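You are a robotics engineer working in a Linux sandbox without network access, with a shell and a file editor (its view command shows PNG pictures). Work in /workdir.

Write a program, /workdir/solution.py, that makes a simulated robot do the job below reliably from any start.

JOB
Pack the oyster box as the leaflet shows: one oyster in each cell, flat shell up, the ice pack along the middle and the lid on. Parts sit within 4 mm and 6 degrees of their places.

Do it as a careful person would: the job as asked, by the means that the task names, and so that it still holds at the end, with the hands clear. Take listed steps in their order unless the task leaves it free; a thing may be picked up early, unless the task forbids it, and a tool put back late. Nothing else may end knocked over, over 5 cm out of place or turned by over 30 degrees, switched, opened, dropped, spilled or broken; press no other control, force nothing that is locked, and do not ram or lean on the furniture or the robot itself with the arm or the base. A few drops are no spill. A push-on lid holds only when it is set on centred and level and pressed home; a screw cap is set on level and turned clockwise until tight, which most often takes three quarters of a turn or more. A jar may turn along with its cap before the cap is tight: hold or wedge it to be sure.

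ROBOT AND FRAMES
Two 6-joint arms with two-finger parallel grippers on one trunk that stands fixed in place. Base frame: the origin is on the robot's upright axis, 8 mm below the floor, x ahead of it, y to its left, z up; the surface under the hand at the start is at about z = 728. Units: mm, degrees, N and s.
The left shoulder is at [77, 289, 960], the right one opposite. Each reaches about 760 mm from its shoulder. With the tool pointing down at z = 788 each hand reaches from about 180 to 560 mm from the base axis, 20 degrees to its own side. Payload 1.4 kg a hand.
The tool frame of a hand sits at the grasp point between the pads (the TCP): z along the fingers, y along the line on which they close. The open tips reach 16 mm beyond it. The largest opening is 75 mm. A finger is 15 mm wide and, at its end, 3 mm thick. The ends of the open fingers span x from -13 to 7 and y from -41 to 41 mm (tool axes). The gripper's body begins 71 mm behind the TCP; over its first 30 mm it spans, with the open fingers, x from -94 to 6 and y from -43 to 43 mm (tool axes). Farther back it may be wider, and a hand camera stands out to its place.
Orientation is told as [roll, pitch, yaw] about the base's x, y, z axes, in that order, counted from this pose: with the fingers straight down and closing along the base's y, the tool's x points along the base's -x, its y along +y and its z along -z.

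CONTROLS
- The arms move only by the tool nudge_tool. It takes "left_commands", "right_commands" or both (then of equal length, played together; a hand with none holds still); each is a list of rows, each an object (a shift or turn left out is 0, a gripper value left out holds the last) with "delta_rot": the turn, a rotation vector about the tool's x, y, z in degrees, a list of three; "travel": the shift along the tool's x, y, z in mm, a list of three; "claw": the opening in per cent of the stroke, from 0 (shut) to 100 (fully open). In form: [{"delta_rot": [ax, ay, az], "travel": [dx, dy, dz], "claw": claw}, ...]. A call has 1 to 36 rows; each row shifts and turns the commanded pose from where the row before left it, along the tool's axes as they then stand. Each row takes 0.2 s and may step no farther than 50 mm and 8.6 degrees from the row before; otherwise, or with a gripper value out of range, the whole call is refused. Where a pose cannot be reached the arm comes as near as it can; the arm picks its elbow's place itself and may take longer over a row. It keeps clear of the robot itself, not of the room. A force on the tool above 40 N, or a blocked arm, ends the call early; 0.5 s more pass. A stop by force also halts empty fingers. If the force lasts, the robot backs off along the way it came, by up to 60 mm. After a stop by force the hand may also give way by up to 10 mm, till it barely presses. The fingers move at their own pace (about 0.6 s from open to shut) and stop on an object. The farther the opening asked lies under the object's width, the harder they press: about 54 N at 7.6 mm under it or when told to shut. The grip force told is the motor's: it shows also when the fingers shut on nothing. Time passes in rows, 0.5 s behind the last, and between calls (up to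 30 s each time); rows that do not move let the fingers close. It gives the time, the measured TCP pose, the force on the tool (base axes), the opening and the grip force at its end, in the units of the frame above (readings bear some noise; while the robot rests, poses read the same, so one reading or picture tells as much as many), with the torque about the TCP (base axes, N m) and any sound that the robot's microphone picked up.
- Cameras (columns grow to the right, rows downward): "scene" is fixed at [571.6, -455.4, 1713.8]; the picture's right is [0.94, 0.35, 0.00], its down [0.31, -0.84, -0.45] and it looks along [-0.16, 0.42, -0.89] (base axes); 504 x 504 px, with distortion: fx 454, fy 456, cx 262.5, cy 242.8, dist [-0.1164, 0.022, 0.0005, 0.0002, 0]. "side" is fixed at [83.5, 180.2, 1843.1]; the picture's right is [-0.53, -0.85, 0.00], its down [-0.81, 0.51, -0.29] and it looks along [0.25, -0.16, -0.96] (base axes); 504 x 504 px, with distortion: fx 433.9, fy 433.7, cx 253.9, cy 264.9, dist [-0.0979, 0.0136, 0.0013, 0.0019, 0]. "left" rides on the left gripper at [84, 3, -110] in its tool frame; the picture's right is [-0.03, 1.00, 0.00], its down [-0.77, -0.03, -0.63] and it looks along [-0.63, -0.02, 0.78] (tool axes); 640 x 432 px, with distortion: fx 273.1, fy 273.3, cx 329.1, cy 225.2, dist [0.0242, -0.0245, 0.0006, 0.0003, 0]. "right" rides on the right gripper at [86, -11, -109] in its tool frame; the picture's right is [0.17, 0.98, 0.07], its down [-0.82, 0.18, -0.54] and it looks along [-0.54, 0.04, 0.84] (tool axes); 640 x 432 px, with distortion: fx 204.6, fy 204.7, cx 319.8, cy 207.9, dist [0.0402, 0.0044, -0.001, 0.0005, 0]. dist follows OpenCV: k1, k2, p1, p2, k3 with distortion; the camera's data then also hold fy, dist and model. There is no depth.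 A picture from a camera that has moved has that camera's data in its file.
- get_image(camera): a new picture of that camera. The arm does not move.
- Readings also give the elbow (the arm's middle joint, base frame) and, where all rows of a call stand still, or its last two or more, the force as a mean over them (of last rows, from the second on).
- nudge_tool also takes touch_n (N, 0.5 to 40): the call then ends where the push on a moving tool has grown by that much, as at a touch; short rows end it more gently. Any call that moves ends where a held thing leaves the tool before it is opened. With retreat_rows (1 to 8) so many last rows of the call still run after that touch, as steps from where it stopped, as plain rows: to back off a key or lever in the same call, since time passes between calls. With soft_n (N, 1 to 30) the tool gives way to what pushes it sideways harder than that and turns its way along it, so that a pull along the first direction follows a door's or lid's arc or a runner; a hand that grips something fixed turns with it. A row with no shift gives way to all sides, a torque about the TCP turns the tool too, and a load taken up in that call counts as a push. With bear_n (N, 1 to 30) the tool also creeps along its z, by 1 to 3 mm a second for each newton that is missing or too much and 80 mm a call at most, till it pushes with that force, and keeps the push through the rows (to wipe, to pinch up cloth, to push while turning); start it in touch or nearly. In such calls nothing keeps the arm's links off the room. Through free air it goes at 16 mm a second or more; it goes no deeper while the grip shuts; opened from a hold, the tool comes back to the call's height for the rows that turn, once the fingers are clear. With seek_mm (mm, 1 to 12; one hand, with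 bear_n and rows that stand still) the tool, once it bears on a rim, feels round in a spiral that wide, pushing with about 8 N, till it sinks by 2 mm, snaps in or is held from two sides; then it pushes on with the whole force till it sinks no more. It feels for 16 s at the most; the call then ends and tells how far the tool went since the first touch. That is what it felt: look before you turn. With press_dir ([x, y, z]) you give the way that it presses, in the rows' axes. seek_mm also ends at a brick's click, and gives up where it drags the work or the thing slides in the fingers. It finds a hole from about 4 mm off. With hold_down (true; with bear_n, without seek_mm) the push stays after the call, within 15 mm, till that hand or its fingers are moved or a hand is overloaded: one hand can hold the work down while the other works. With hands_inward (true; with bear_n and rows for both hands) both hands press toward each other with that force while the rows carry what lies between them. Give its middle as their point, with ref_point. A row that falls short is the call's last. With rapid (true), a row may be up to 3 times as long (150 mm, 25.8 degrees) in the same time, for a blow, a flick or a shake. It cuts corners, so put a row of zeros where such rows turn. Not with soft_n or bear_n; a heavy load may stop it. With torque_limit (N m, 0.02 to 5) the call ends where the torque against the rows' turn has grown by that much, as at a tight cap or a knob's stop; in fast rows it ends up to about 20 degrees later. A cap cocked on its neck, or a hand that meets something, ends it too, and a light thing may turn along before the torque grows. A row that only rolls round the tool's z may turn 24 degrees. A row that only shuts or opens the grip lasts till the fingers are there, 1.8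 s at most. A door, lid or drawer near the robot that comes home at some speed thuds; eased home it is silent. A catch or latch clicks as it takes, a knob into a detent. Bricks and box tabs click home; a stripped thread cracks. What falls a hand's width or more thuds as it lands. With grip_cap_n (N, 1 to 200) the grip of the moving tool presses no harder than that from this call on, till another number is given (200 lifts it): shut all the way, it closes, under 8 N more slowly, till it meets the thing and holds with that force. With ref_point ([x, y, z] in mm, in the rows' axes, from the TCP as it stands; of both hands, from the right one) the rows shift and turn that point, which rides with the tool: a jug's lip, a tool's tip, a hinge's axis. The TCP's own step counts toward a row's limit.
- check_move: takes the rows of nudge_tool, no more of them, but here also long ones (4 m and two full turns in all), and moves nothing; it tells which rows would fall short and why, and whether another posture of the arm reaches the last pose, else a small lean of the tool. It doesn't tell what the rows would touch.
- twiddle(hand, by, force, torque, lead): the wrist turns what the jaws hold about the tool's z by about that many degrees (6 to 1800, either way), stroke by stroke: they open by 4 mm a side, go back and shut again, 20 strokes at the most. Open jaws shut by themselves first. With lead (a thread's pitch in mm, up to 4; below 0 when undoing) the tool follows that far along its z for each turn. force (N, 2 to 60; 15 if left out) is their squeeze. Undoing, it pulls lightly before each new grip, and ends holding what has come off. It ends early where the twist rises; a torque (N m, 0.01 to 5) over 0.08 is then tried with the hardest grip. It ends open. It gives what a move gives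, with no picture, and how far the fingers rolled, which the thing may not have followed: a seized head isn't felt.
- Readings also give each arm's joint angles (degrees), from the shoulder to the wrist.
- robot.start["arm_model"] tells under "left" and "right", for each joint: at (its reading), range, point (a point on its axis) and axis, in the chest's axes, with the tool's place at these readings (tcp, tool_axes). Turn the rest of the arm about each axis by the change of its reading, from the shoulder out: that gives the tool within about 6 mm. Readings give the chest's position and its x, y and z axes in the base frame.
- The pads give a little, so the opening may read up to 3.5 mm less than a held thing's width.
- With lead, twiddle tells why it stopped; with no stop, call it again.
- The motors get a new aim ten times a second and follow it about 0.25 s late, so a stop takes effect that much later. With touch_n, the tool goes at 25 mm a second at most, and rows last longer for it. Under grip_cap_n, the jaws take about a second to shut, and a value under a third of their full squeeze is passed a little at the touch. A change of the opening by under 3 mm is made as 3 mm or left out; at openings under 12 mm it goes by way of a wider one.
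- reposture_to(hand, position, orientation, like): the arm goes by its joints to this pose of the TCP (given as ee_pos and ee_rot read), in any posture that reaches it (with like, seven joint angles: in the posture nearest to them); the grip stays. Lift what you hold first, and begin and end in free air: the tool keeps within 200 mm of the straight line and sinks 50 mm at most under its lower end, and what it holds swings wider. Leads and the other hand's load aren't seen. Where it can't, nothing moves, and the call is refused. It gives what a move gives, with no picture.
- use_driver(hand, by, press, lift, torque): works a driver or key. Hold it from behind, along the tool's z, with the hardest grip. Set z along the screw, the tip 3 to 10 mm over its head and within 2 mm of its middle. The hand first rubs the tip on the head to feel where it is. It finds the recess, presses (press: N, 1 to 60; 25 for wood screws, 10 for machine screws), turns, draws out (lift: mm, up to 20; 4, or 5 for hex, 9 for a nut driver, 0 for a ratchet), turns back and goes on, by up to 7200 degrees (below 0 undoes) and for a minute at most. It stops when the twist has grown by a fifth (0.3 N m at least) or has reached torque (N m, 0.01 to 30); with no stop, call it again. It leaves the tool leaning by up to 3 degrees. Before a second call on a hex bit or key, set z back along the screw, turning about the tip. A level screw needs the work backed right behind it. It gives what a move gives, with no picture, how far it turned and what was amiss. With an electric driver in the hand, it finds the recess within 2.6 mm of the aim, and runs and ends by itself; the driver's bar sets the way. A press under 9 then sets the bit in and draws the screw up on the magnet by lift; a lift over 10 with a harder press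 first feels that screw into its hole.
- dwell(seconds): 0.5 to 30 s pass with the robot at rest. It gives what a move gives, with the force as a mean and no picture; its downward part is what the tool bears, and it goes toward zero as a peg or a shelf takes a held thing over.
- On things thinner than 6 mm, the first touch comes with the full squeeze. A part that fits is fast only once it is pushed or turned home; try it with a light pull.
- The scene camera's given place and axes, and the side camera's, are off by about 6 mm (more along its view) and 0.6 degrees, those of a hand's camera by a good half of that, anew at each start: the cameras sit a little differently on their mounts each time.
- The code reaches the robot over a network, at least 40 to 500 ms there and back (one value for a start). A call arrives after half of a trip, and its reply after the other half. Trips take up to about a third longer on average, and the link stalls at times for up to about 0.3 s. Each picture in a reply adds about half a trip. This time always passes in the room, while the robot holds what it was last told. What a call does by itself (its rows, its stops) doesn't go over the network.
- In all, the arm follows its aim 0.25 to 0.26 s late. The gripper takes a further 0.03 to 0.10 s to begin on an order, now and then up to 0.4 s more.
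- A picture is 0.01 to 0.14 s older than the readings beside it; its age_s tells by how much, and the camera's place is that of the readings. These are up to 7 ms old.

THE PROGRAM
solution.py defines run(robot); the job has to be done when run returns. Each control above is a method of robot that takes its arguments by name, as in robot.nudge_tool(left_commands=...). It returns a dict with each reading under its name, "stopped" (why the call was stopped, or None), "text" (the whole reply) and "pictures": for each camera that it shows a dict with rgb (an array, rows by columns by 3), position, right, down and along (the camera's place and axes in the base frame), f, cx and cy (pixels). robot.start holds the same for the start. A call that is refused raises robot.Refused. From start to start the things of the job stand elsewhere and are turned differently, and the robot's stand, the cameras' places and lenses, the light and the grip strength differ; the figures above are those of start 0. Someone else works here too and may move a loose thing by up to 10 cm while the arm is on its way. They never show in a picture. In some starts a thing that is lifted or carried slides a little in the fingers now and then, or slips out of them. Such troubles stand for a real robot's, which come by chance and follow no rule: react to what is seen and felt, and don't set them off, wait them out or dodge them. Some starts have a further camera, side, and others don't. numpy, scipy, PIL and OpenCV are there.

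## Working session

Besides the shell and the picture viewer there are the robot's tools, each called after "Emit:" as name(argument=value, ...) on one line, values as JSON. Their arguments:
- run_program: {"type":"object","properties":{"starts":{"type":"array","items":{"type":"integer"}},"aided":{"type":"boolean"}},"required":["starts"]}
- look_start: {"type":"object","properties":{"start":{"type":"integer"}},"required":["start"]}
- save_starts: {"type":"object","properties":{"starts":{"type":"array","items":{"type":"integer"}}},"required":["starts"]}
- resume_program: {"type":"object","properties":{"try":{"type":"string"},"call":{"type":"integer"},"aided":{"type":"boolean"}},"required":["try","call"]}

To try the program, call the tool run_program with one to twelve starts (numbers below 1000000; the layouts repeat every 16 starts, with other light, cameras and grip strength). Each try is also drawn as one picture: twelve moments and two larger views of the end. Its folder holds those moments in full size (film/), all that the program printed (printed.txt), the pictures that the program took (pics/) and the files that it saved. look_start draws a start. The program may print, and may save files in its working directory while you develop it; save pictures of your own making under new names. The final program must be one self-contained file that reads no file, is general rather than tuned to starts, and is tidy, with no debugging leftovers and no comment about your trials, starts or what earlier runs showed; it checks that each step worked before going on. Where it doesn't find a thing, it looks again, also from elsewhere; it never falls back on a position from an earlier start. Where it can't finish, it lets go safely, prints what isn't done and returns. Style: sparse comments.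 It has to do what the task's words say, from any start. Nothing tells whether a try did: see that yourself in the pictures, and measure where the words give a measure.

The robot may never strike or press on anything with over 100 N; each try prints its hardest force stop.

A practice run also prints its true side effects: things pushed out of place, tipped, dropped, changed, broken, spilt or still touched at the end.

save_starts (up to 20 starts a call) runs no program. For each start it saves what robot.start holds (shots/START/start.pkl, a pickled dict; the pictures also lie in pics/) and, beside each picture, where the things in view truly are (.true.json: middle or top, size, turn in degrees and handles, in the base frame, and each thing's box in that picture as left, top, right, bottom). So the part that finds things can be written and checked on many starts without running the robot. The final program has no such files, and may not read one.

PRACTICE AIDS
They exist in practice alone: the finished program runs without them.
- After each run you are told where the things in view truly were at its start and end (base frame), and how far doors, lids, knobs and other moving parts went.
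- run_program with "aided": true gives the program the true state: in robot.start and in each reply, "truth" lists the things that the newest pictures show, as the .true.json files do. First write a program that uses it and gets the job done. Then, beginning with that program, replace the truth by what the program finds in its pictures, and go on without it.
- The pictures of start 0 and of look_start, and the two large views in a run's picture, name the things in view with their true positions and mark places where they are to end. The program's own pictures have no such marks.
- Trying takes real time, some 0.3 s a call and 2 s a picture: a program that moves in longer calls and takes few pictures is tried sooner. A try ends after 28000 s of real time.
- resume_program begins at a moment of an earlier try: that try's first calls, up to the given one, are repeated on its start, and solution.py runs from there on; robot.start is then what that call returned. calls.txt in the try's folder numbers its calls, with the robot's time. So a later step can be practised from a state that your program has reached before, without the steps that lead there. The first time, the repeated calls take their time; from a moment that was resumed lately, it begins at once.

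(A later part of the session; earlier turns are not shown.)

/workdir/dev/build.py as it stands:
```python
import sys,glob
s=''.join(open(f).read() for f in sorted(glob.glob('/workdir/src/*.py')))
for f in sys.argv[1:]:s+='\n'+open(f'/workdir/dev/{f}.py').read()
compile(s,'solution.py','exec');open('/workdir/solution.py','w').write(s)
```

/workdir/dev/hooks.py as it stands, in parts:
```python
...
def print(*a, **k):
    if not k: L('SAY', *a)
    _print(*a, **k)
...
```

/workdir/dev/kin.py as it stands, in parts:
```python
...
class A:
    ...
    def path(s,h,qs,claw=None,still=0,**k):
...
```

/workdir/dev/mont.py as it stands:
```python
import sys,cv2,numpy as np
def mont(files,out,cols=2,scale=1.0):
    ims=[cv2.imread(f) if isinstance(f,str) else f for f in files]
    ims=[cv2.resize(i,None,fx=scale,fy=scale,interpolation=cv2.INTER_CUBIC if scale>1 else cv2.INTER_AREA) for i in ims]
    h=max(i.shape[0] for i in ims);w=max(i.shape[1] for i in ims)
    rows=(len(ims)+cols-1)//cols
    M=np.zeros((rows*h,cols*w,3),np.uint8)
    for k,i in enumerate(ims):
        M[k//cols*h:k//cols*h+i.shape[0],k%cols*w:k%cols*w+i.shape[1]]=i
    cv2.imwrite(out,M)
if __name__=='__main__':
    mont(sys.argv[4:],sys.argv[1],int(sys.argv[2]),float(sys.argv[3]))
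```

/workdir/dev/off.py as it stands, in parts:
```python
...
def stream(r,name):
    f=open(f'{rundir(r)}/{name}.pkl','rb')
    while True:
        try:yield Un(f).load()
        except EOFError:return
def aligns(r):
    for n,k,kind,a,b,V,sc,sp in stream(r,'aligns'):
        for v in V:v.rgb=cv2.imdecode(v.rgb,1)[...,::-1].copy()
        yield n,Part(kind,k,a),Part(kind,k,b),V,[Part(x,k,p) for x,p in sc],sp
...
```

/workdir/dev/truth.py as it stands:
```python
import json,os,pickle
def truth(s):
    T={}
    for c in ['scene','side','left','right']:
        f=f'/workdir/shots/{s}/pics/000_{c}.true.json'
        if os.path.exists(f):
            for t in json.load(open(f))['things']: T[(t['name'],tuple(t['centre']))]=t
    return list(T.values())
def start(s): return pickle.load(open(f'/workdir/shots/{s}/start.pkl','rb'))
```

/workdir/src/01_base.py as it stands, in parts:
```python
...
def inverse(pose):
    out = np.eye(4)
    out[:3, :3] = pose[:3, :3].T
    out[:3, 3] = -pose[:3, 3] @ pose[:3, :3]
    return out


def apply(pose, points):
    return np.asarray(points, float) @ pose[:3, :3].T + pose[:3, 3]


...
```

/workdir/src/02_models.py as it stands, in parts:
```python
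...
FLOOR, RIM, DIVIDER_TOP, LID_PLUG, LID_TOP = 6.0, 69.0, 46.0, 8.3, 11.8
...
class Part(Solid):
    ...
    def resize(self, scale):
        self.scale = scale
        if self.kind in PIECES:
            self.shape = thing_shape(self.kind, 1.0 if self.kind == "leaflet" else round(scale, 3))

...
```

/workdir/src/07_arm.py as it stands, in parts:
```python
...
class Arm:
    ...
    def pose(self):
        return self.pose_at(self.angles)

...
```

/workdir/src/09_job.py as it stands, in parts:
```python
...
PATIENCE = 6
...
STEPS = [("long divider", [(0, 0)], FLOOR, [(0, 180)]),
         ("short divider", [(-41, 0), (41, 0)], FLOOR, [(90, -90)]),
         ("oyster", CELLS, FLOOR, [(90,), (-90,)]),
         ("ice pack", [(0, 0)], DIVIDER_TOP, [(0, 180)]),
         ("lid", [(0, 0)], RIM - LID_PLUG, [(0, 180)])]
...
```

Emit:
run_program(starts=[69,70,71,72,73,74,75,76,77,78])

```text
start 69: the program ran to its end; ended at 1296 s after 471 calls; force stops 0; side effects: none; picture: runs/032_start69/film.png
truly, at the start (base frame, mm): oyster box middle [350.0, 322.0, 761.0], turned 99.0 degrees; long divider middle [341.0, 602.0, 755.0], turned -89.0 degrees; short divider middle [375.0, 603.0, 755.0], turned 91.0 degrees; short divider middle [409.0, 604.0, 755.0], turned 91.0 degrees; cupped oyster middle [366.0, 39.0, 750.0], turned -77.0 degrees; cupped oyster middle [397.0, -47.0, 750.0], turned 81.0 degrees; cupped oyster middle [430.0, -99.0, 750.0], turned -91.0 degrees; cupped oyster middle [277.0, 23.0, 750.0], turned -161.0 degrees; cupped oyster middle [290.0, -67.0, 750.0], turned -18.0 degrees; cupped oyster middle [327.0, -158.0, 750.0], turned -134.0 degrees; ice pack middle [663.0, -4.0, 737.0], turned -133.0 degrees; box lid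 middle [148.0, 596.0, 742.0], turned -71.0 degrees; ice pan middle [344.0, -51.0, 737.0], turned -74.0 degrees; divider block middle [375.0, 603.0, 738.0], turned -89.0 degrees; leaflet middle [623.0, 453.0, 853.0], turned -73.0 degrees
truly, at the end (base frame, mm): oyster box middle [350.0, 316.0, 761.0], turned 98.0 degrees; long divider middle [350.0, 316.0, 752.0], turned 98.0 degrees; short divider middle [355.0, 278.0, 752.0], turned 8.0 degrees; short divider middle [345.0, 354.0, 752.0], turned 8.0 degrees; cupped oyster middle [399.0, 324.0, 745.0], turned -82.0 degrees; cupped oyster middle [303.0, 307.0, 745.0], turned -82.0 degrees; cupped oyster middle [384.0, 400.0, 745.0], turned -81.0 degrees; cupped oyster middle [291.0, 386.0, 745.0], turned -81.0 degrees; cupped oyster middle [313.0, 233.0, 745.0], turned -82.0 degrees; cupped oyster middle [407.0, 246.0, 745.0], turned -82.0 degrees; ice pack middle [350.0, 317.0, 779.0], turned -82.0 degrees; box lid middle [350.0, 317.0, 799.0], turned 98.0 degrees; divider block middle [374.0, 603.0, 738.0], turned -89.0 degrees; yellow gift tin middle [459.0, -599.0, 740.0], turned 8.0 degrees; leaflet middle [623.0, 453.0, 853.0], turned -73.0 degrees; blue gift box left inner wall middle [517.0, -756.0, 729.0], turned to 0.0 degrees (shut 90.0, open 0.0)
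truly, parts that move: blue gift box left inner wall turns from 90 (shut) to 0 (open) degrees: 0 at the start, 0 to 0 on the way, 0 at the end; blue gift box left wall top turns from 90 (shut) to 0 (open) degrees: 0 at the start, 0 to 0 on the way, 0 at the end
The box is packed and closed.

start 70: the program ran to its end; ended at 1505 s after 566 calls; force stops 0; side effects: none; picture: runs/032_start70/film.png
truly, at the start (base frame, mm): oyster box middle [437.0, 142.0, 743.0], turned -173.0 degrees; long divider middle [542.0, 415.0, 737.0], turned -102.0 degrees; short divider middle [574.0, 408.0, 737.0], turned 78.0 degrees; short divider middle [607.0, 401.0, 737.0], turned 78.0 degrees; cupped oyster middle [367.0, -126.0, 734.0], turned -87.0 degrees; cupped oyster middle [367.0, -215.0, 734.0], turned -159.0 degrees; cupped oyster middle [343.0, -305.0, 734.0], turned 168.0 degrees; cupped oyster middle [270.0, -130.0, 734.0], turned -90.0 degrees; cupped oyster middle [251.0, -217.0, 734.0], turned -17.0 degrees; cupped oyster middle [228.0, -319.0, 734.0], turned -120.0 degrees; ice pack middle [598.0, -197.0, 720.0], turned 81.0 degrees; box lid middle [378.0, 481.0, 725.0], turned -102.0 degrees; ice pan middle [309.0, -222.0, 721.0], turned -97.0 degrees; divider block middle [574.0, 408.0, 721.0], turned -102.0 degrees
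truly, at the end (base frame, mm): oyster box middle [448.0, 157.0, 743.0], turned -173.0 degrees; long divider middle [448.0, 157.0, 735.0], turned -173.0 degrees; short divider middle [485.0, 162.0, 735.0], turned -83.0 degrees; short divider middle [410.0, 152.0, 735.0], turned 97.0 degrees; cupped oyster middle [518.0, 214.0, 728.0], turned 7.0 degrees; cupped oyster middle [453.0, 108.0, 728.0], turned 9.0 degrees; cupped oyster middle [378.0, 100.0, 728.0], turned 7.0 degrees; cupped oyster middle [440.0, 205.0, 728.0], turned 6.0 degrees; cupped oyster middle [530.0, 121.0, 728.0], turned 8.0 degrees; cupped oyster middle [366.0, 196.0, 728.0], turned 7.0 degrees; ice pack middle [447.0, 156.0, 761.0], turned 7.0 degrees; box lid middle [448.0, 157.0, 782.0], turned -173.0 degrees; ice pan middle [309.0, -222.0, 721.0], turned -97.0 degrees; divider block middle [574.0, 408.0, 721.0], turned -102.0 degrees; yellow gift tin middle [273.0, -812.0, 723.0], turned 43.0 degrees
Trying again: the left arm was stopped: stopped in row 7 (left hand): the held thing left the tool; the commanded pose is now the measured one.
The box is packed and closed.

start 71: the program ran to its end; ended at 1457 s after 559 calls; force stops 0; side effects: none; picture: runs/032_start71/film.png
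truly, at the start (base frame, mm): oyster box middle [395.0, 243.0, 755.0], turned 124.0 degrees; long divider middle [506.0, 578.0, 748.0], turned -66.0 degrees; short divider middle [541.0, 593.0, 748.0], turned 114.0 degrees; short divider middle [575.0, 609.0, 748.0], turned 114.0 degrees; cupped oyster middle [481.0, 4.0, 743.0], turned -83.0 degrees; cupped oyster middle [507.0, -85.0, 743.0], turned -65.0 degrees; cupped oyster middle [490.0, -170.0, 743.0], turned -127.0 degrees; cupped oyster middle [395.0, -9.0, 743.0], turned 151.0 degrees; cupped oyster middle [401.0, -91.0, 743.0], turned 115.0 degrees; cupped oyster middle [384.0, -181.0, 743.0], turned -85.0 degrees; ice pack middle [731.0, -45.0, 728.0], turned -148.0 degrees; box lid middle [308.0, 565.0, 735.0], turned 106.0 degrees; ice pan middle [444.0, -95.0, 728.0], turned -81.0 degrees; yellow gift tin middle [574.0, -632.0, 730.0], turned -35.0 degrees
truly, at the end (base frame, mm): oyster box middle [391.0, 246.0, 755.0], turned 124.0 degrees; long divider middle [391.0, 247.0, 745.0], turned -56.0 degrees; short divider middle [416.0, 211.0, 745.0], turned -146.0 degrees; short divider middle [367.0, 283.0, 745.0], turned -146.0 degrees; cupped oyster middle [436.0, 277.0, 738.0], turned -56.0 degrees; cupped oyster middle [346.0, 214.0, 738.0], turned -55.0 degrees; cupped oyster middle [394.0, 144.0, 738.0], turned -56.0 degrees; cupped oyster middle [387.0, 349.0, 738.0], turned -56.0 degrees; cupped oyster middle [296.0, 286.0, 738.0], turned -56.0 degrees; cupped oyster middle [486.0, 205.0, 738.0], turned -55.0 degrees; ice pack middle [391.0, 246.0, 776.0], turned 124.0 degrees; box lid middle [391.0, 247.0, 799.0], turned -56.0 degrees; divider block middle [538.0, 590.0, 730.0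], turned -66.0 degrees; yellow gift tin middle [574.0, -632.0, 730.0], turned -35.0 degrees
The box is packed and closed.

start 72: the program ran to its end; ended at 1202 s after 478 calls; force stops 0; side effects: none; picture: runs/032_start72/film.png
truly, at the start (base frame, mm): oyster box middle [367.0, 100.0, 744.0], turned 11.0 degrees; long divider middle [460.0, 364.0, 738.0], turned -83.0 degrees; short divider middle [492.0, 383.0, 738.0], turned 96.0 degrees; short divider middle [525.0, 387.0, 738.0], turned 96.0 degrees; cupped oyster middle [443.0, -87.0, 734.0], turned -125.0 degrees; cupped oyster middle [427.0, -189.0, 734.0], turned -68.0 degrees; cupped oyster middle [469.0, -256.0, 734.0], turned -50.0 degrees; cupped oyster middle [324.0, -105.0, 734.0], turned -51.0 degrees; cupped oyster middle [322.0, -185.0, 734.0], turned 103.0 degrees; cupped oyster middle [321.0, -298.0, 734.0], turned 84.0 degrees; ice pack middle [556.0, -108.0, 720.0], turned -78.0 degrees; box lid middle [286.0, 390.0, 725.0], turned -83.0 degrees; ice pan middle [387.0, -194.0, 721.0], turned -82.0 degrees; divider block middle [492.0, 383.0, 721.0], turned -84.0 degrees
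truly, at the end (base frame, mm): oyster box middle [363.0, 107.0, 744.0], turned 11.0 degrees; long divider middle [362.0, 108.0, 735.0], turned -169.0 degrees; short divider middle [401.0, 116.0, 735.0], turned -79.0 degrees; short divider middle [325.0, 100.0, 735.0], turned -79.0 degrees; cupped oyster middle [295.0, 46.0, 728.0], turned 11.0 degrees; cupped oyster middle [275.0, 139.0, 728.0], turned 13.0 degrees; cupped oyster middle [372.0, 61.0, 728.0], turned 11.0 degrees; cupped oyster middle [449.0, 75.0, 728.0], turned 14.0 degrees; cupped oyster middle [428.0, 170.0, 728.0], turned 12.0 degrees; cupped oyster middle [351.0, 156.0, 728.0], turned 12.0 degrees; ice pack middle [363.0, 107.0, 762.0], turned 12.0 degrees; box lid middle [363.0, 108.0, 783.0], turned -169.0 degrees; divider block middle [491.0, 383.0, 721.0], turned -84.0 degrees; ice pan middle [387.0, -194.0, 721.0], turned -82.0 degrees
Trying again: the oyster is not where it was.
The box is packed and closed.

start 73: the program ran to its end; ended at 1436 s after 539 calls; force stops 0; side effects: none; picture: runs/032_start73/film.png
truly, at the start (base frame, mm): oyster box middle [326.0, 128.0, 745.0], turned -178.0 degrees; long divider middle [408.0, 474.0, 739.0], turned -68.0 degrees; short divider middle [440.0, 487.0, 739.0], turned 112.0 degrees; short divider middle [472.0, 500.0, 739.0], turned 112.0 degrees; cupped oyster middle [358.0, -93.0, 734.0], turned 72.0 degrees; cupped oyster middle [355.0, -183.0, 734.0], turned 14.0 degrees; cupped oyster middle [362.0, -269.0, 734.0], turned -97.0 degrees; cupped oyster middle [218.0, -121.0, 734.0], turned -101.0 degrees; cupped oyster middle [197.0, -209.0, 734.0], turned 110.0 degrees; cupped oyster middle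 [210.0, -290.0, 734.0], turned 77.0 degrees; ice pack middle [470.0, -206.0, 721.0], turned -93.0 degrees; box lid middle [252.0, 387.0, 727.0], turned -84.0 degrees; ice pan middle [279.0, -191.0, 721.0], turned -90.0 degrees; leaflet middle [617.0, 122.0, 836.0], turned -89.0 degrees; divider block middle [440.0, 487.0, 722.0], turned -68.0 degrees
truly, at the end (base frame, mm): oyster box middle [327.0, 132.0, 745.0], turned -178.0 degrees; long divider middle [328.0, 132.0, 736.0], turned -178.0 degrees; short divider middle [288.0, 131.0, 736.0], turned -88.0 degrees; short divider middle [367.0, 134.0, 736.0], turned -88.0 degrees; cupped oyster middle [410.0, 87.0, 730.0], turned 3.0 degrees; cupped oyster middle [250.0, 79.0, 730.0], turned 2.0 degrees; cupped oyster middle [328.0, 81.0, 730.0], turned 3.0 degrees; cupped oyster middle [405.0, 184.0, 730.0], turned 3.0 degrees; cupped oyster middle [247.0, 179.0, 730.0], turned 3.0 degrees; cupped oyster middle [326.0, 181.0, 730.0], turned 2.0 degrees; box lid middle [328.0, 131.0, 785.0], turned -178.0 degrees; divider block middle [438.0, 486.0, 722.0], turned -68.0 degrees; yellow gift tin middle [299.0, -729.0, 723.0], turned -56.0 degrees; ice pan middle [279.0, -191.0, 721.0], turned -90.0 degrees
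Trying again: the oyster is not where it was.
The box is packed and closed.

start 74: the program ran to its end; ended at 1349 s after 516 calls; force stops 0; side effects: none; picture: runs/032_start74/film.png
truly, at the start (base frame, mm): oyster box middle [491.0, 54.0, 754.0], turned -15.0 degrees; long divider middle [625.0, 291.0, 748.0], turned -102.0 degrees; short divider middle [658.0, 284.0, 748.0], turned 78.0 degrees; short divider middle [691.0, 278.0, 748.0], turned 78.0 degrees; cupped oyster middle [416.0, -187.0, 744.0], turned 61.0 degrees; cupped oyster middle [407.0, -262.0, 744.0], turned 115.0 degrees; cupped oyster middle [355.0, -337.0, 744.0], turned 20.0 degrees; cupped oyster middle [307.0, -143.0, 744.0], turned -141.0 degrees; cupped oyster middle [309.0, -219.0, 744.0], turned -132.0 degrees; cupped oyster middle [273.0, -315.0, 744.0], turned -88.0 degrees; ice pack middle [567.0, -232.0, 731.0], turned -120.0 degrees; box lid middle [476.0, 427.0, 736.0], turned -110.0 degrees; ice pan middle [348.0, -236.0, 731.0], turned -108.0 degrees
truly, at the end (base frame, mm): oyster box middle [461.0, 54.0, 754.0], turned -16.0 degrees; long divider middle [461.0, 54.0, 746.0], turned 164.0 degrees; short divider middle [498.0, 43.0, 746.0], turned -106.0 degrees; short divider middle [424.0, 65.0, 746.0], turned 74.0 degrees; cupped oyster middle [522.0, -15.0, 739.0], turned 165.0 degrees; cupped oyster middle [373.0, 30.0, 739.0], turned 163.0 degrees; cupped oyster middle [474.0, 102.0, 739.0], turned 164.0 degrees; cupped oyster middle [549.0, 80.0, 739.0], turned 163.0 degrees; cupped oyster middle [399.0, 123.0, 739.0], turned 163.0 degrees; ice pack middle [460.0, 54.0, 773.0], turned 164.0 degrees; box lid middle [461.0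, 54.0, 793.0], turned 163.0 degrees; ice pan middle [348.0, -236.0, 731.0], turned -108.0 degrees; yellow gift tin middle [319.0, -815.0, 749.0], turned -58.0 degrees
Trying again: the right arm was stopped: stopped in row 8 (right hand): the held thing left the tool; the commanded pose is now the measured one.
The box is packed and closed.

start 75: the program ran to its end; ended at 1400 s after 579 calls; force stops 0; side effects: none; picture: runs/032_start75/film.png
truly, at the start (base frame, mm): oyster box middle [489.0, 73.0, 764.0], turned -83.0 degrees; long divider middle [700.0, 356.0, 757.0], turned -102.0 degrees; short divider middle [736.0, 349.0, 757.0], turned 78.0 degrees; short divider middle [772.0, 341.0, 757.0], turned 78.0 degrees; cupped oyster middle [511.0, -173.0, 752.0], turned -99.0 degrees; cupped oyster middle [498.0, -276.0, 752.0], turned 0.0 degrees; cupped oyster middle [469.0, -352.0, 752.0], turned -146.0 degrees; cupped oyster middle [408.0, -156.0, 752.0], turned -70.0 degrees; cupped oyster middle [398.0, -246.0, 752.0], turned 7.0 degrees; cupped oyster middle [364.0, -328.0, 752.0], turned 85.0 degrees; ice pack middle [646.0, -218.0, 738.0], turned -108.0 degrees; box lid middle [555.0, 378.0, 744.0], turned -106.0 degrees; ice pan middle [436.0, -261.0, 738.0], turned -105.0 degrees; yellow gift tin middle [337.0, -804.0, 740.0], turned -39.0 degrees
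truly, at the end (base frame, mm): oyster box middle [453.0, 66.0, 764.0], turned -98.0 degrees; long divider middle [452.0, 67.0, 754.0], turned 82.0 degrees; short divider middle [458.0, 108.0, 754.0], turned -8.0 degrees; short divider middle [446.0, 25.0, 754.0], turned -8.0 degrees; cupped oyster middle [505.0, 58.0, 747.0], turned -98.0 degrees; cupped oyster middle [398.0, 74.0, 747.0], turned -98.0 degrees; cupped oyster middle [492.0, -25.0, 747.0], turned -98.0 degrees; cupped oyster middle [516.0, 143.0, 747.0], turned -98.0 degrees; cupped oyster middle [387.0, -11.0, 747.0], turned -97.0 degrees; cupped oyster middle [413.0, 158.0, 747.0], turned -98.0 degrees; ice pack middle [453.0, 63.0, 783.0], turned -99.0 degrees; box lid middle [453.0, 67.0, 806.0], turned 82.0 degrees; ice pan middle [436.0, -261.0, 738.0], turned -105.0 degrees; yellow gift tin middle [337.0, -804.0, 740.0], turned -39.0 degrees
The box is packed and closed.

start 76: the program ran to its end; ended at 979 s after 328 calls; force stops 0; side effects: none; picture: runs/032_start76/film.png
truly, at the start (base frame, mm): oyster box middle [350.0, 246.0, 762.0], turned -88.0 degrees; long divider middle [460.0, 588.0, 756.0], turned -107.0 degrees; short divider middle [501.0, 582.0, 756.0], turned 67.0 degrees; short divider middle [533.0, 569.0, 756.0], turned 67.0 degrees; cupped oyster middle [432.0, -9.0, 752.0], turned 88.0 degrees; cupped oyster middle [470.0, -76.0, 752.0], turned 141.0 degrees; cupped oyster middle [471.0, -174.0, 752.0], turned -100.0 degrees; cupped oyster middle [341.0, -42.0, 752.0], turned -119.0 degrees; cupped oyster middle [348.0, -135.0, 752.0], turned 66.0 degrees; cupped oyster middle [356.0, -211.0, 752.0], turned -156.0 degrees; ice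 pack middle [621.0, -183.0, 738.0], turned 88.0 degrees; box lid middle [235.0, 552.0, 743.0], turned -87.0 degrees; ice pan middle [402.0, -105.0, 738.0], turned -83.0 degrees; leaflet middle [669.0, 216.0, 853.0], turned -76.0 degrees; divider block middle [501.0, 582.0, 739.0], turned -113.0 degrees
truly, at the end (base frame, mm): oyster box middle [357.0, 245.0, 762.0], turned -88.0 degrees; long divider middle [356.0, 244.0, 753.0], turned 92.0 degrees; short divider middle [517.0, 591.0, 768.0], turned 66.0 degrees; short divider middle [531.0, 569.0, 756.0], turned 68.0 degrees; cupped oyster middle [432.0, -9.0, 752.0], turned 88.0 degrees; cupped oyster middle [470.0, -76.0, 752.0], turned 141.0 degrees; cupped oyster middle [471.0, -174.0, 752.0], turned -100.0 degrees; cupped oyster middle [341.0, -42.0, 752.0], turned -119.0 degrees; cupped oyster middle [348.0, -135.0, 752.0], turned 66.0 degrees; cupped oyster middle [356.0, -211.0, 752.0], turned -156.0 degrees; ice pack middle [621.0, -183.0, 738.0], turned 88.0 degrees; box lid middle [235.0, 552.0, 743.0], turned -87.0 degrees; divider block middle [499.0, 581.0, 739.0], turned -112.0 degrees; yellow gift tin middle [491.0, -710.0, 740.0], turned 67.0 degrees; ice pan middle [402.0, -105.0, 738.0], turned -83.0 degrees
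Trying again: one end of the short divider caught on the rim.
Trying again: one end of the short divider caught on the rim.
Trying again: one end of the short divider caught on the rim.
Trying again: the short divider caught on something.
Trying again: the short divider caught on something.
Trying again: the short divider caught on something.
Trying again: the short divider caught on something.
Trying again: the short divider caught on something.
Trying again: the short divider caught on something.
Giving up: the short divider caught on something. Not packed: short divider, oyster, ice pack, lid.

start 77: the program ran to its end; ended at 1238 s after 469 calls; force stops 0; side effects: none; picture: runs/032_start77/film.png
truly, at the start (base frame, mm): oyster box middle [306.0, 250.0, 754.0], turned 8.0 degrees; long divider middle [317.0, 570.0, 740.0], turned -80.0 degrees; short divider middle [371.0, 572.0, 748.0], turned 103.0 degrees; short divider middle [405.0, 580.0, 748.0], turned 103.0 degrees; cupped oyster middle [399.0, -18.0, 743.0], turned -68.0 degrees; cupped oyster middle [440.0, -67.0, 743.0], turned 129.0 degrees; cupped oyster middle [471.0, -123.0, 743.0], turned -57.0 degrees; cupped oyster middle [309.0, -21.0, 743.0], turned -107.0 degrees; cupped oyster middle [342.0, -105.0, 743.0], turned 27.0 degrees; cupped oyster middle [350.0, -201.0, 743.0], turned 99.0 degrees; ice pack middle [565.0, -28.0, 730.0], turned 95.0 degrees; box lid middle [171.0, 579.0, 735.0], turned -81.0 degrees; divider block middle [371.0, 572.0, 731.0], turned -77.0 degrees; leaflet middle [668.0, 237.0, 845.0], turned -72.0 degrees; ice pan middle [385.0, -90.0, 730.0], turned -68.0 degrees
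truly, at the end (base frame, mm): oyster box middle [325.0, 236.0, 754.0], turned 17.0 degrees; long divider middle [326.0, 236.0, 745.0], turned -163.0 degrees; short divider middle [288.0, 224.0, 745.0], turned -73.0 degrees; short divider middle [363.0, 247.0, 745.0], turned -73.0 degrees; cupped oyster middle [385.0, 306.0, 738.0], turned 17.0 degrees; cupped oyster middle [339.0, 189.0, 738.0], turned 16.0 degrees; cupped oyster middle [266.0, 163.0, 738.0], turned 17.0 degrees; cupped oyster middle [311.0, 283.0, 738.0], turned 17.0 degrees; cupped oyster middle [416.0, 213.0, 738.0], turned 18.0 degrees; cupped oyster middle [237.0, 259.0, 738.0], turned 18.0 degrees; ice pack middle [325.0, 234.0, 772.0], turned -163.0 degrees; box lid middle [326.0, 235.0, 793.0], turned -163.0 degrees; divider block middle [370.0, 572.0, 731.0], turned -77.0 degrees; yellow gift tin middle [571.0, -703.0, 732.0], turned 33.0 degrees
Trying again: the oyster is not where it was.
The box is packed and closed.

start 78: the program ran to its end; ended at 1456 s after 620 calls; force stops 0; side effects: none; picture: runs/032_start78/film.png
truly, at the start (base frame, mm): oyster box middle [450.0, 105.0, 758.0], turned -139.0 degrees; long divider middle [599.0, 390.0, 751.0], turned -103.0 degrees; short divider middle [635.0, 381.0, 751.0], turned 77.0 degrees; short divider middle [671.0, 373.0, 751.0], turned 77.0 degrees; cupped oyster middle [392.0, -157.0, 746.0], turned 75.0 degrees; cupped oyster middle [377.0, -224.0, 746.0], turned 123.0 degrees; cupped oyster middle [357.0, -314.0, 746.0], turned 86.0 degrees; cupped oyster middle [299.0, -109.0, 746.0], turned 39.0 degrees; cupped oyster middle [280.0, -188.0, 746.0], turned 33.0 degrees; cupped oyster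 middle [258.0, -267.0, 746.0], turned 27.0 degrees; ice pack middle [575.0, -222.0, 732.0], turned 168.0 degrees; box lid middle [451.0, 437.0, 738.0], turned -99.0 degrees; ice pan middle [322.0, -206.0, 732.0], turned -108.0 degrees
truly, at the end (base frame, mm): oyster box middle [446.0, 105.0, 758.0], turned -140.0 degrees; long divider middle [447.0, 105.0, 748.0], turned 40.0 degrees; short divider middle [415.0, 78.0, 748.0], turned 130.0 degrees; short divider middle [479.0, 132.0, 748.0], turned -50.0 degrees; cupped oyster middle [480.0, 64.0, 741.0], turned 40.0 degrees; cupped oyster middle [417.0, 12.0, 741.0], turned 40.0 degrees; cupped oyster middle [347.0, 92.0, 741.0], turned 40.0 degrees; cupped oyster middle [476.0, 201.0, 741.0], turned 40.0 degrees; ice pack middle [447.0, 106.0, 778.0], turned -140.0 degrees; box lid middle [447.0, 106.0, 800.0], turned -140.0 degrees; ice pan middle [322.0, -206.0, 732.0], turned -108.0 degrees; yellow gift tin middle [218.0, -757.0, 733.0], turned -15.0 degrees; divider block middle [631.0, 380.0, 733.0], turned -104.0 degrees
Trying again: one end of the short divider caught on the rim.
Trying again: the short divider caught on something.
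Trying again: the short divider caught on something.
Trying again: the short divider caught on something.
The box is packed and closed.
```

```bash
cd /workdir; ls runs/032_start76 runs/032_start76/film; ls runs/032_start76/pics | grep png | sort -n | sed 's/.png//' | tail -n +36 | tr '\n' ' '; cat runs/032_start76/pics/$(ls runs/032_start76/pics | grep json | tail -1) | head -c 700
```

```text
runs/032_start76:
calls.txt
film
film.png
pics
printed.txt
solution.py

runs/032_start76/film:
00_0s.png
01_31s.png
02_73s.png
03_108s.png
04_175s.png
05_226s.png
06_330s.png
07_408s.png
08_506s.png
09_631s.png
10_834s.png
11_979s.png
090_right 093_right 095_right 097_right 099_right 102_right 106_left 108_left 116_left 120_left 121_right 127_left 128_right 133_left 134_right 139_left 140_right 150_left 152_left 160_left 164_left 165_right 170_left 171_right 174_right 177_right 179_right 181_right 186_left 189_left 190_right 195_left 197_right 200_right 202_right 207_left 210_left 211_right 216_left 217_right 221_right 223_right 227_left 229_left 238_right 241_right 243_right 245_right 249_left 252_left 258_right 260_right 263_right 265_right 267_right 269_right 273_left 275_left 286_right 288_right 291_right 293_right 295_right 297_right 301_left 303_left 310_right 312_right 316_left 318_left 324_right 326_right 330_left 332_left 339_right 341_right 343_right 345_right 349_left 351_left 359_left 361_left {"position": [426.2, 443.0, 802.5], "right": [-0.8887, 0.4453, 0.1096], "down": [0.1915, 0.1431, 0.971], "along": [0.4167, 0.8839, -0.2125], "f": 242.5, "cx": 336.3, "cy": 221.9, "fy": 242.2, "dist": [0.0039, -0.0079, -0.0004, -0.0015, 0], "model": "radial", "age_s": 0.114}
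```

```bash
cd /workdir; cat > dev/pm.py <<'E'
import sys,glob,cv2,numpy as np
sys.path.insert(0,'/workdir/dev')
from mont import mont
sc=float(sys.argv[1]);ims=[]
for a in sys.argv[2:]:
    r,N=a.split(':')
    for n in N.split(','):
        im=cv2.resize(cv2.imread(glob.glob('/workdir/runs/%s/pics/%03d_*.png'%(r.replace('_','_start'),int(n)))[0]),None,fx=sc,fy=sc,interpolation=cv2.INTER_AREA);cv2.putText(im,n,(3,16),0,.6,(0,255,255),2);ims.append(im)
mont(ims,'/workdir/v/a.png',int(1350/(640*sc)))
E
python3 dev/pm.py 1 032_76:152,164,165,170,171,181
```

```text
(no output)
```

View /workdir/v/a.png

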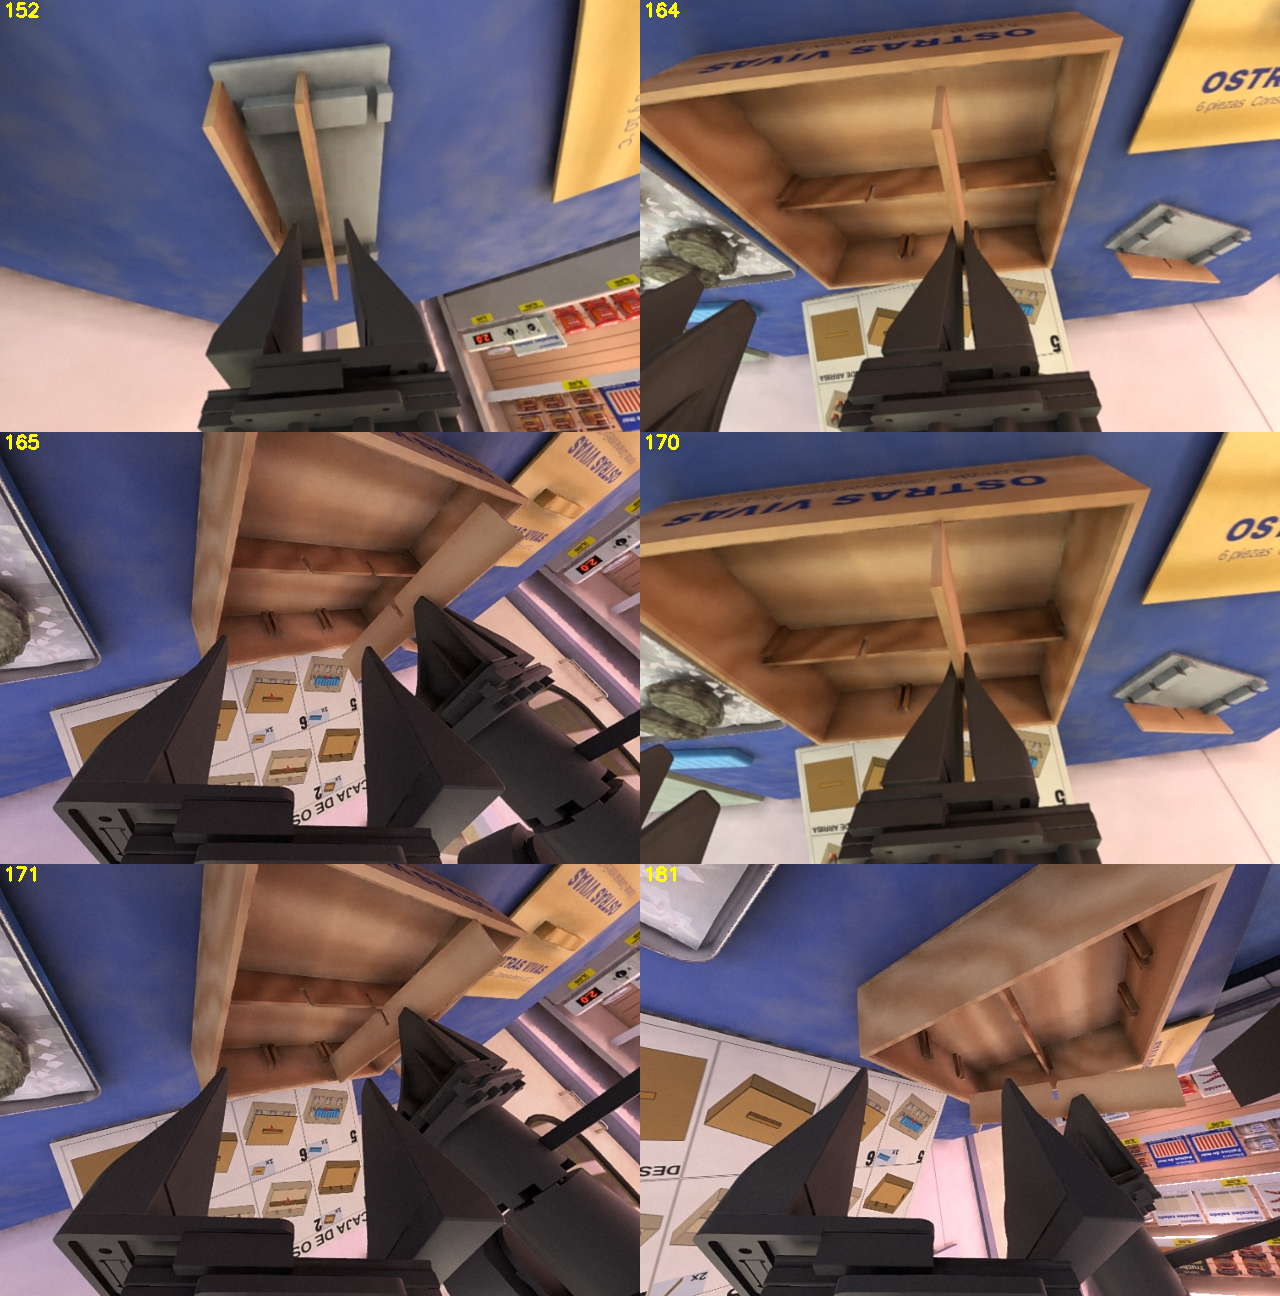

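```bash
cd /workdir/dev; python3 - <<'E'
open('x_6.py','w').write("\nSTEPS=STEPS[:2];PATIENCE=2\n")
E
python3 build.py hooks x_1 x_6
```

```text
(no output)
```

Emit:
run_program(starts=[76,78], aided=true)

```text
start 76: the program ran to its end; ended at 644 s after 231 calls; force stops 0; side effects: none; picture: runs/033_start76/film.png
truly, at the start (base frame, mm): oyster box middle [350.0, 246.0, 762.0], turned -88.0 degrees; long divider middle [460.0, 588.0, 756.0], turned -107.0 degrees; short divider middle [501.0, 582.0, 756.0], turned 67.0 degrees; short divider middle [533.0, 569.0, 756.0], turned 67.0 degrees; cupped oyster middle [432.0, -9.0, 752.0], turned 88.0 degrees; cupped oyster middle [470.0, -76.0, 752.0], turned 141.0 degrees; cupped oyster middle [471.0, -174.0, 752.0], turned -100.0 degrees; cupped oyster middle [341.0, -42.0, 752.0], turned -119.0 degrees; cupped oyster middle [348.0, -135.0, 752.0], turned 66.0 degrees; cupped oyster middle [356.0, -211.0, 752.0], turned -156.0 degrees; ice pack middle [621.0, -183.0, 738.0], turned 88.0 degrees; box lid middle [235.0, 552.0, 743.0], turned -87.0 degrees; ice pan middle [402.0, -105.0, 738.0], turned -83.0 degrees; leaflet middle [669.0, 216.0, 853.0], turned -76.0 degrees; divider block middle [501.0, 582.0, 739.0], turned -113.0 degrees
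truly, at the end (base frame, mm): oyster box middle [355.0, 240.0, 762.0], turned -88.0 degrees; long divider middle [355.0, 240.0, 753.0], turned 92.0 degrees; short divider middle [353.0, 279.0, 753.0], turned 2.0 degrees; short divider middle [357.0, 201.0, 753.0], turned 2.0 degrees; cupped oyster middle [432.0, -9.0, 752.0], turned 88.0 degrees; cupped oyster middle [470.0, -76.0, 752.0], turned 141.0 degrees; cupped oyster middle [471.0, -174.0, 752.0], turned -100.0 degrees; cupped oyster middle [341.0, -42.0, 752.0], turned -119.0 degrees; cupped oyster middle [348.0, -135.0, 752.0], turned 66.0 degrees; cupped oyster middle [356.0, -211.0, 752.0], turned -156.0 degrees; ice pack middle [621.0, -183.0, 738.0], turned 88.0 degrees; box lid middle [235.0, 552.0, 743.0], turned -87.0 degrees; divider block middle [500.0, 579.0, 739.0], turned -112.0 degrees; yellow gift tin middle [491.0, -710.0, 740.0], turned 67.0 degrees; ice pan middle [402.0, -105.0, 738.0], turned -83.0 degrees
Trying again: one end of the short divider caught on the rim.
Trying again: one end of the short divider caught on the rim.

start 78: the program ran to its end; ended at 619 s after 246 calls; force stops 0; side effects: none; picture: runs/033_start78/film.png
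truly, at the start (base frame, mm): oyster box middle [450.0, 105.0, 758.0], turned -139.0 degrees; long divider middle [599.0, 390.0, 751.0], turned -103.0 degrees; short divider middle [635.0, 381.0, 751.0], turned 77.0 degrees; short divider middle [671.0, 373.0, 751.0], turned 77.0 degrees; cupped oyster middle [392.0, -157.0, 746.0], turned 75.0 degrees; cupped oyster middle [377.0, -224.0, 746.0], turned 123.0 degrees; cupped oyster middle [357.0, -314.0, 746.0], turned 86.0 degrees; cupped oyster middle [299.0, -109.0, 746.0], turned 39.0 degrees; cupped oyster middle [280.0, -188.0, 746.0], turned 33.0 degrees; cupped oyster middle [258.0, -267.0, 746.0], turned 27.0 degrees; ice pack middle [575.0, -222.0, 732.0], turned 168.0 degrees; box lid middle [451.0, 437.0, 738.0], turned -99.0 degrees; ice pan middle [322.0, -206.0, 732.0], turned -108.0 degrees
truly, at the end (base frame, mm): oyster box middle [447.0, 104.0, 758.0], turned -140.0 degrees; long divider middle [447.0, 104.0, 748.0], turned 40.0 degrees; short divider middle [415.0, 77.0, 748.0], turned 130.0 degrees; short divider middle [479.0, 131.0, 748.0], turned -50.0 degrees; cupped oyster middle [392.0, -157.0, 746.0], turned 75.0 degrees; cupped oyster middle [377.0, -224.0, 746.0], turned 123.0 degrees; cupped oyster middle [357.0, -314.0, 746.0], turned 86.0 degrees; cupped oyster middle [299.0, -109.0, 746.0], turned 39.0 degrees; cupped oyster middle [280.0, -188.0, 746.0], turned 33.0 degrees; cupped oyster middle [258.0, -267.0, 746.0], turned 27.0 degrees; ice pack middle [575.0, -222.0, 732.0], turned 168.0 degrees; box lid middle [427.0, 446.0, 738.0], turned -107.0 degrees; ice pan middle [322.0, -206.0, 732.0], turned -108.0 degrees; yellow gift tin middle [218.0, -757.0, 733.0],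 turned -15.0 degrees; divider block middle [632.0, 380.0, 733.0], turned -104.0 degrees
Trying again: the long divider is not where it was.
```

```bash
cd /workdir/dev; grep -nE "SAY|GRIP" ../runs/033_start7[68]/out.txt | cut -c17-140; awk '$1>=126 && $1<=166' ../runs/033_start76/out.txt | grep -v "box 0.9" | cut -c1-120 | sed 's/  */ /g'
```

```text
t76/out.txt:2:80 t240  GRIP left long divider [459. 590. 737.] x0 p-10 r0 to [350. 247. 735.]
t76/out.txt:41:115 t353  GRIP left short divider [500. 582. 737.] x21 p-15 r0 to [350. 279. 734.]
t76/out.txt:61:138 t414 SAY Trying again: one end of the short divider caught on the rim.
t76/out.txt:81:157 t462 SAY Trying again: one end of the short divider caught on the rim.
t76/out.txt:123:191 t542  GRIP left short divider [530. 570. 737.] x21 p-20 r0 to [357. 205. 733.]
t78/out.txt:2:80 t220  GRIP left long divider [600. 389. 731.] x0 p10 r0 to [451. 104. 729.]
t78/out.txt:7:85 t265 SAY Trying again: the long divider is not where it was.
t78/out.txt:17:94 t292  GRIP left long divider [602. 389. 731.] x14 p10 r0 to [451. 104. 729.]
t78/out.txt:58:127 t359  GRIP left short divider [638. 381. 731.] x23 p5 r8 to [416.  75. 729.]
t78/out.txt:101:166 t444  GRIP left lid [452. 436. 722.] x0 p-5 r0 to [428. 448. 722.]
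t78/out.txt:114:180 t484  GRIP left block [638. 379. 722.] x-77 p-25 r0 to [578. 343. 722.]
t78/out.txt:136:200 t520  GRIP left short divider [615. 333. 731.] x23 p-20 r-4 to [480. 130. 728.]
t78/out.txt:177:232 t587 GRIP left block [583. 351. 723.] x77 p-10 r0 to [636. 380. 722.]
126 t385 steer [0.6 -0.3 -29.9|-0.0 -0.1 -0.2] -> [0.6 -1.4 2.5|-0.0 -0.1 -0.2]
126 t385 PUT short divider
132 t402 align#18 short divider 0.93 231 [ 0.4 -0.3 1.2 0.1 0.1 0.1]
132 t402 align#19 short divider 0.93 231 [-0. -0. 0. 0. 0. 0.]
133 t406 steer [1.0 -0.1 2.8|0.8 -4.5 0.1] -> [-0.6 0.5 0.5|0.1 0.1 -0.1]
134 t408 steer [-0.6 0.5 12.5|0.1 0.1 -0.1] -> [-0.7 1.1 -1.2|0.0 0.1 0.2]
135 t411 steer [-12.7 0.5 -1.3|0.0 0.1 0.2] -> [-5.5 0.1 -1.3|0.2 1.2 -0.2]
136 t414 steer [-1.6 0.3 15.7|-0.0 6.0 -0.3] -> [-5.7 0.6 6.2|-0.2 1.2 -0.1]
136 t414 height 51.3
138 t414 align#21 short divider 0.84 242 [ 2.6 0.1 -1.1 0. -6.1 -0. ]
138 t414 align#22 short divider 0.94 245 [ 0.9 0.1 -2. -0.3 -1.4 -0.2]
138 t414 SAY Trying again: one end of the short divider caught on the rim.
138 t414 ck
138 t414 RECOVER short divider
139 t418 steer [0.0 0.0 -28.5|0.0 0.0 0.0] -> [-1.3 -0.2 -1.8|-0.0 0.2 -0.0]
143 t425 SEARCH box [353. 240. 726.] 0.92 1234
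143 t425 LOCATED box [353. 240. 726.]
143 t425 ck
143 t425 PUT short divider
151 t451 align#25 short divider 0.90 216 [-1.7 0.2 -1.4 -0.3 0.1 0. ]
151 t451 align#26 short divider 0.90 216 [-0. 0. -0. -0. 0. -0.]
152 t454 steer [1.2 -2.5 -1.4|0.6 -4.3 -0.2] -> [-0.2 0.1 -0.3|-0.0 -0.5 0.1]
153 t456 steer [-0.2 0.1 11.7|-0.0 -0.5 0.1] -> [-0.9 0.3 0.4|0.1 0.2 -0.1]
154 t459 steer [-12.9 -0.3 0.4|0.1 0.2 -0.1] -> [-2.4 -1.2 -0.3|0.1 0.2 -0.1]
155 t462 steer [1.6 -1.0 16.9|-0.1 4.9 -0.1] -> [-1.8 0.4 4.7|-0.3 0.8 0.1]
155 t462 height 49.8
157 t462 align#28 short divider 0.78 221 [ 1.4 -0.1 -0.7 -0.1 -5.6 0.2]
157 t462 align#29 short divider 0.94 222 [ 2.6 -0. -1.5 0.1 -2.1 -0.2]
157 t462 SAY Trying again: one end of the short divider caught on the rim.
157 t462 ck
157 t462 RECOVER short divider
158 t466 steer [-0.0 0.0 -29.8|0.0 0.0 0.0] -> [-1.4 0.0 -0.5|0.0 0.4 -0.1]
163 t479 SEARCH box [355. 241. 726.] 0.91 1035
163 t479 LOCATED box [355. 241. 726.]
163 t479 ck
163 t479 PUT short divider
```

```bash
cd /workdir/dev; export OMP_NUM_THREADS=1 OPENBLAS_NUM_THREADS=1; python3 - <<'E'
from off import *
for n,a,b,V,sc,sp in aligns('033_start76'):
    if b.kind=='short divider' and n<42 and n>17:
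        box=[p for p in sc if p.kind=='box'][0];k=b.scale
        c=apply(inverse(box.pose)@b.pose,np.array([[-101,0,0],[101,0,0]])*k);print(n,c.round(1).tolist(),box.pose[:3,3].round(1),'wall',round(102*k,1),'rim',round(RIM*k,1))
for n,T in stream('033_start76','truth'):
    if 126<n<175:print(n,[(t['name'][:7],t['centre'],t.get('tilt')) for t in T if t['name']=='oyster box' or 'short' in t['name'] and t['centre'][1]<400])
E
grep -c "caught on the rim" ../runs/0[12]*/printed.txt | grep -v ":0"
```

```text
18 [[38.5, -95.2, 82.0], [38.2, 97.4, 82.9]] [351.4 239.8 727.7] wall 97.3 rim 65.8
19 [[38.5, -95.2, 82.1], [38.2, 97.4, 82.9]] [351.4 239.8 727.7] wall 97.3 rim 65.8
21 [[37.9, -91.7, 44.0], [38.9, 99.5, 67.8]] [351.8 241.6 726.4] wall 97.3 rim 65.8
22 [[37.5, -90.2, 39.8], [39.1, 100.4, 68.1]] [351.8 241.6 726.4] wall 97.3 rim 65.8
25 [[36.4, -95.2, 77.7], [37.0, 97.5, 79.1]] [352.6 241.4 725.9] wall 97.3 rim 65.8
26 [[36.3, -95.2, 77.8], [37.0, 97.4, 79.1]] [352.6 241.4 725.9] wall 97.3 rim 65.8
28 [[40.3, -95.0, 43.2], [37.9, 96.4, 64.3]] [355.1 242.2 726.5] wall 97.3 rim 65.8
29 [[39.9, -91.9, 38.6], [38.2, 98.7, 66.5]] [355.1 242.2 726.5] wall 97.3 rim 65.8
33 [[40.5, -93.7, 78.2], [39.8, 98.9, 83.0]] [355.  241.4 726.2] wall 97.3 rim 65.8
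34 [[40.4, -93.7, 78.2], [39.8, 98.9, 83.0]] [355.  241.4 726.2] wall 97.3 rim 65.8
37 [[40.3, -96.2, 46.3], [39.5, 96.4, 49.0]] [355.7 242.3 726.3] wall 97.3 rim 65.8
38 [[40.3, -96.2, 46.2], [39.5, 96.4, 49.0]] [355.7 242.3 726.3] wall 97.3 rim 65.8
40 [[38.1, -95.0, 26.2], [38.5, 97.7, 26.6]] [355.3 242.5 726.8] wall 97.3 rim 65.8
41 [[38.0, -95.4, 26.3], [38.7, 97.3, 26.6]] [355.3 242.5 726.8] wall 97.3 rim 65.8
128 [('oyster ', [351.0, 238.0, 762.0], 0), ('short d', [349.0, 277.0, 828.0], 0)]
131 [('oyster ', [351.0, 238.0, 762.0], 0), ('short d', [349.0, 277.0, 828.0], 0)]
132 [('oyster ', [351.0, 238.0, 762.0], 0), ('short d', [349.0, 277.0, 828.0], 0)]
137 [('oyster ', [352.0, 238.0, 762.0], 0), ('short d', [349.0, 278.0, 800.0], 8)]
138 [('oyster ', [352.0, 238.0, 762.0], 0), ('short d', [349.0, 278.0, 800.0], 8)]
141 [('oyster ', [352.0, 238.0, 762.0], 0), ('short d', [347.0, 278.0, 826.0], 9)]
143 [('oyster ', [352.0, 238.0, 762.0], 0), ('short d', [347.0, 278.0, 826.0], 9)]
147 [('oyster ', [352.0, 238.0, 762.0], 0), ('short d', [349.0, 276.0, 826.0], 1)]
150 [('oyster ', [352.0, 238.0, 762.0], 0), ('short d', [349.0, 276.0, 826.0], 1)]
151 [('oyster ', [352.0, 238.0, 762.0], 0), ('short d', [349.0, 276.0, 826.0], 1)]
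156 [('oyster ', [355.0, 239.0, 762.0], 0), ('short d', [353.0, 279.0, 800.0], 8)]
157 [('oyster ', [355.0, 239.0, 762.0], 0), ('short d', [353.0, 279.0, 800.0], 8)]
161 [('oyster ', [355.0, 239.0, 762.0], 0), ('short d', [351.0, 280.0, 828.0], 9)]
163 [('oyster ', [355.0, 239.0, 762.0], 0), ('short d', [351.0, 280.0, 828.0], 9)]
167 [('oyster ', [355.0, 239.0, 762.0], 0), ('short d', [351.0, 280.0, 827.0], 1)]
170 [('oyster ', [355.0, 239.0, 762.0], 0), ('short d', [351.0, 280.0, 827.0], 1)]
171 [('oyster ', [355.0, 239.0, 762.0], 0), ('short d', [351.0, 280.0, 827.0], 1)]
../runs/023_start62/printed.txt:1
```

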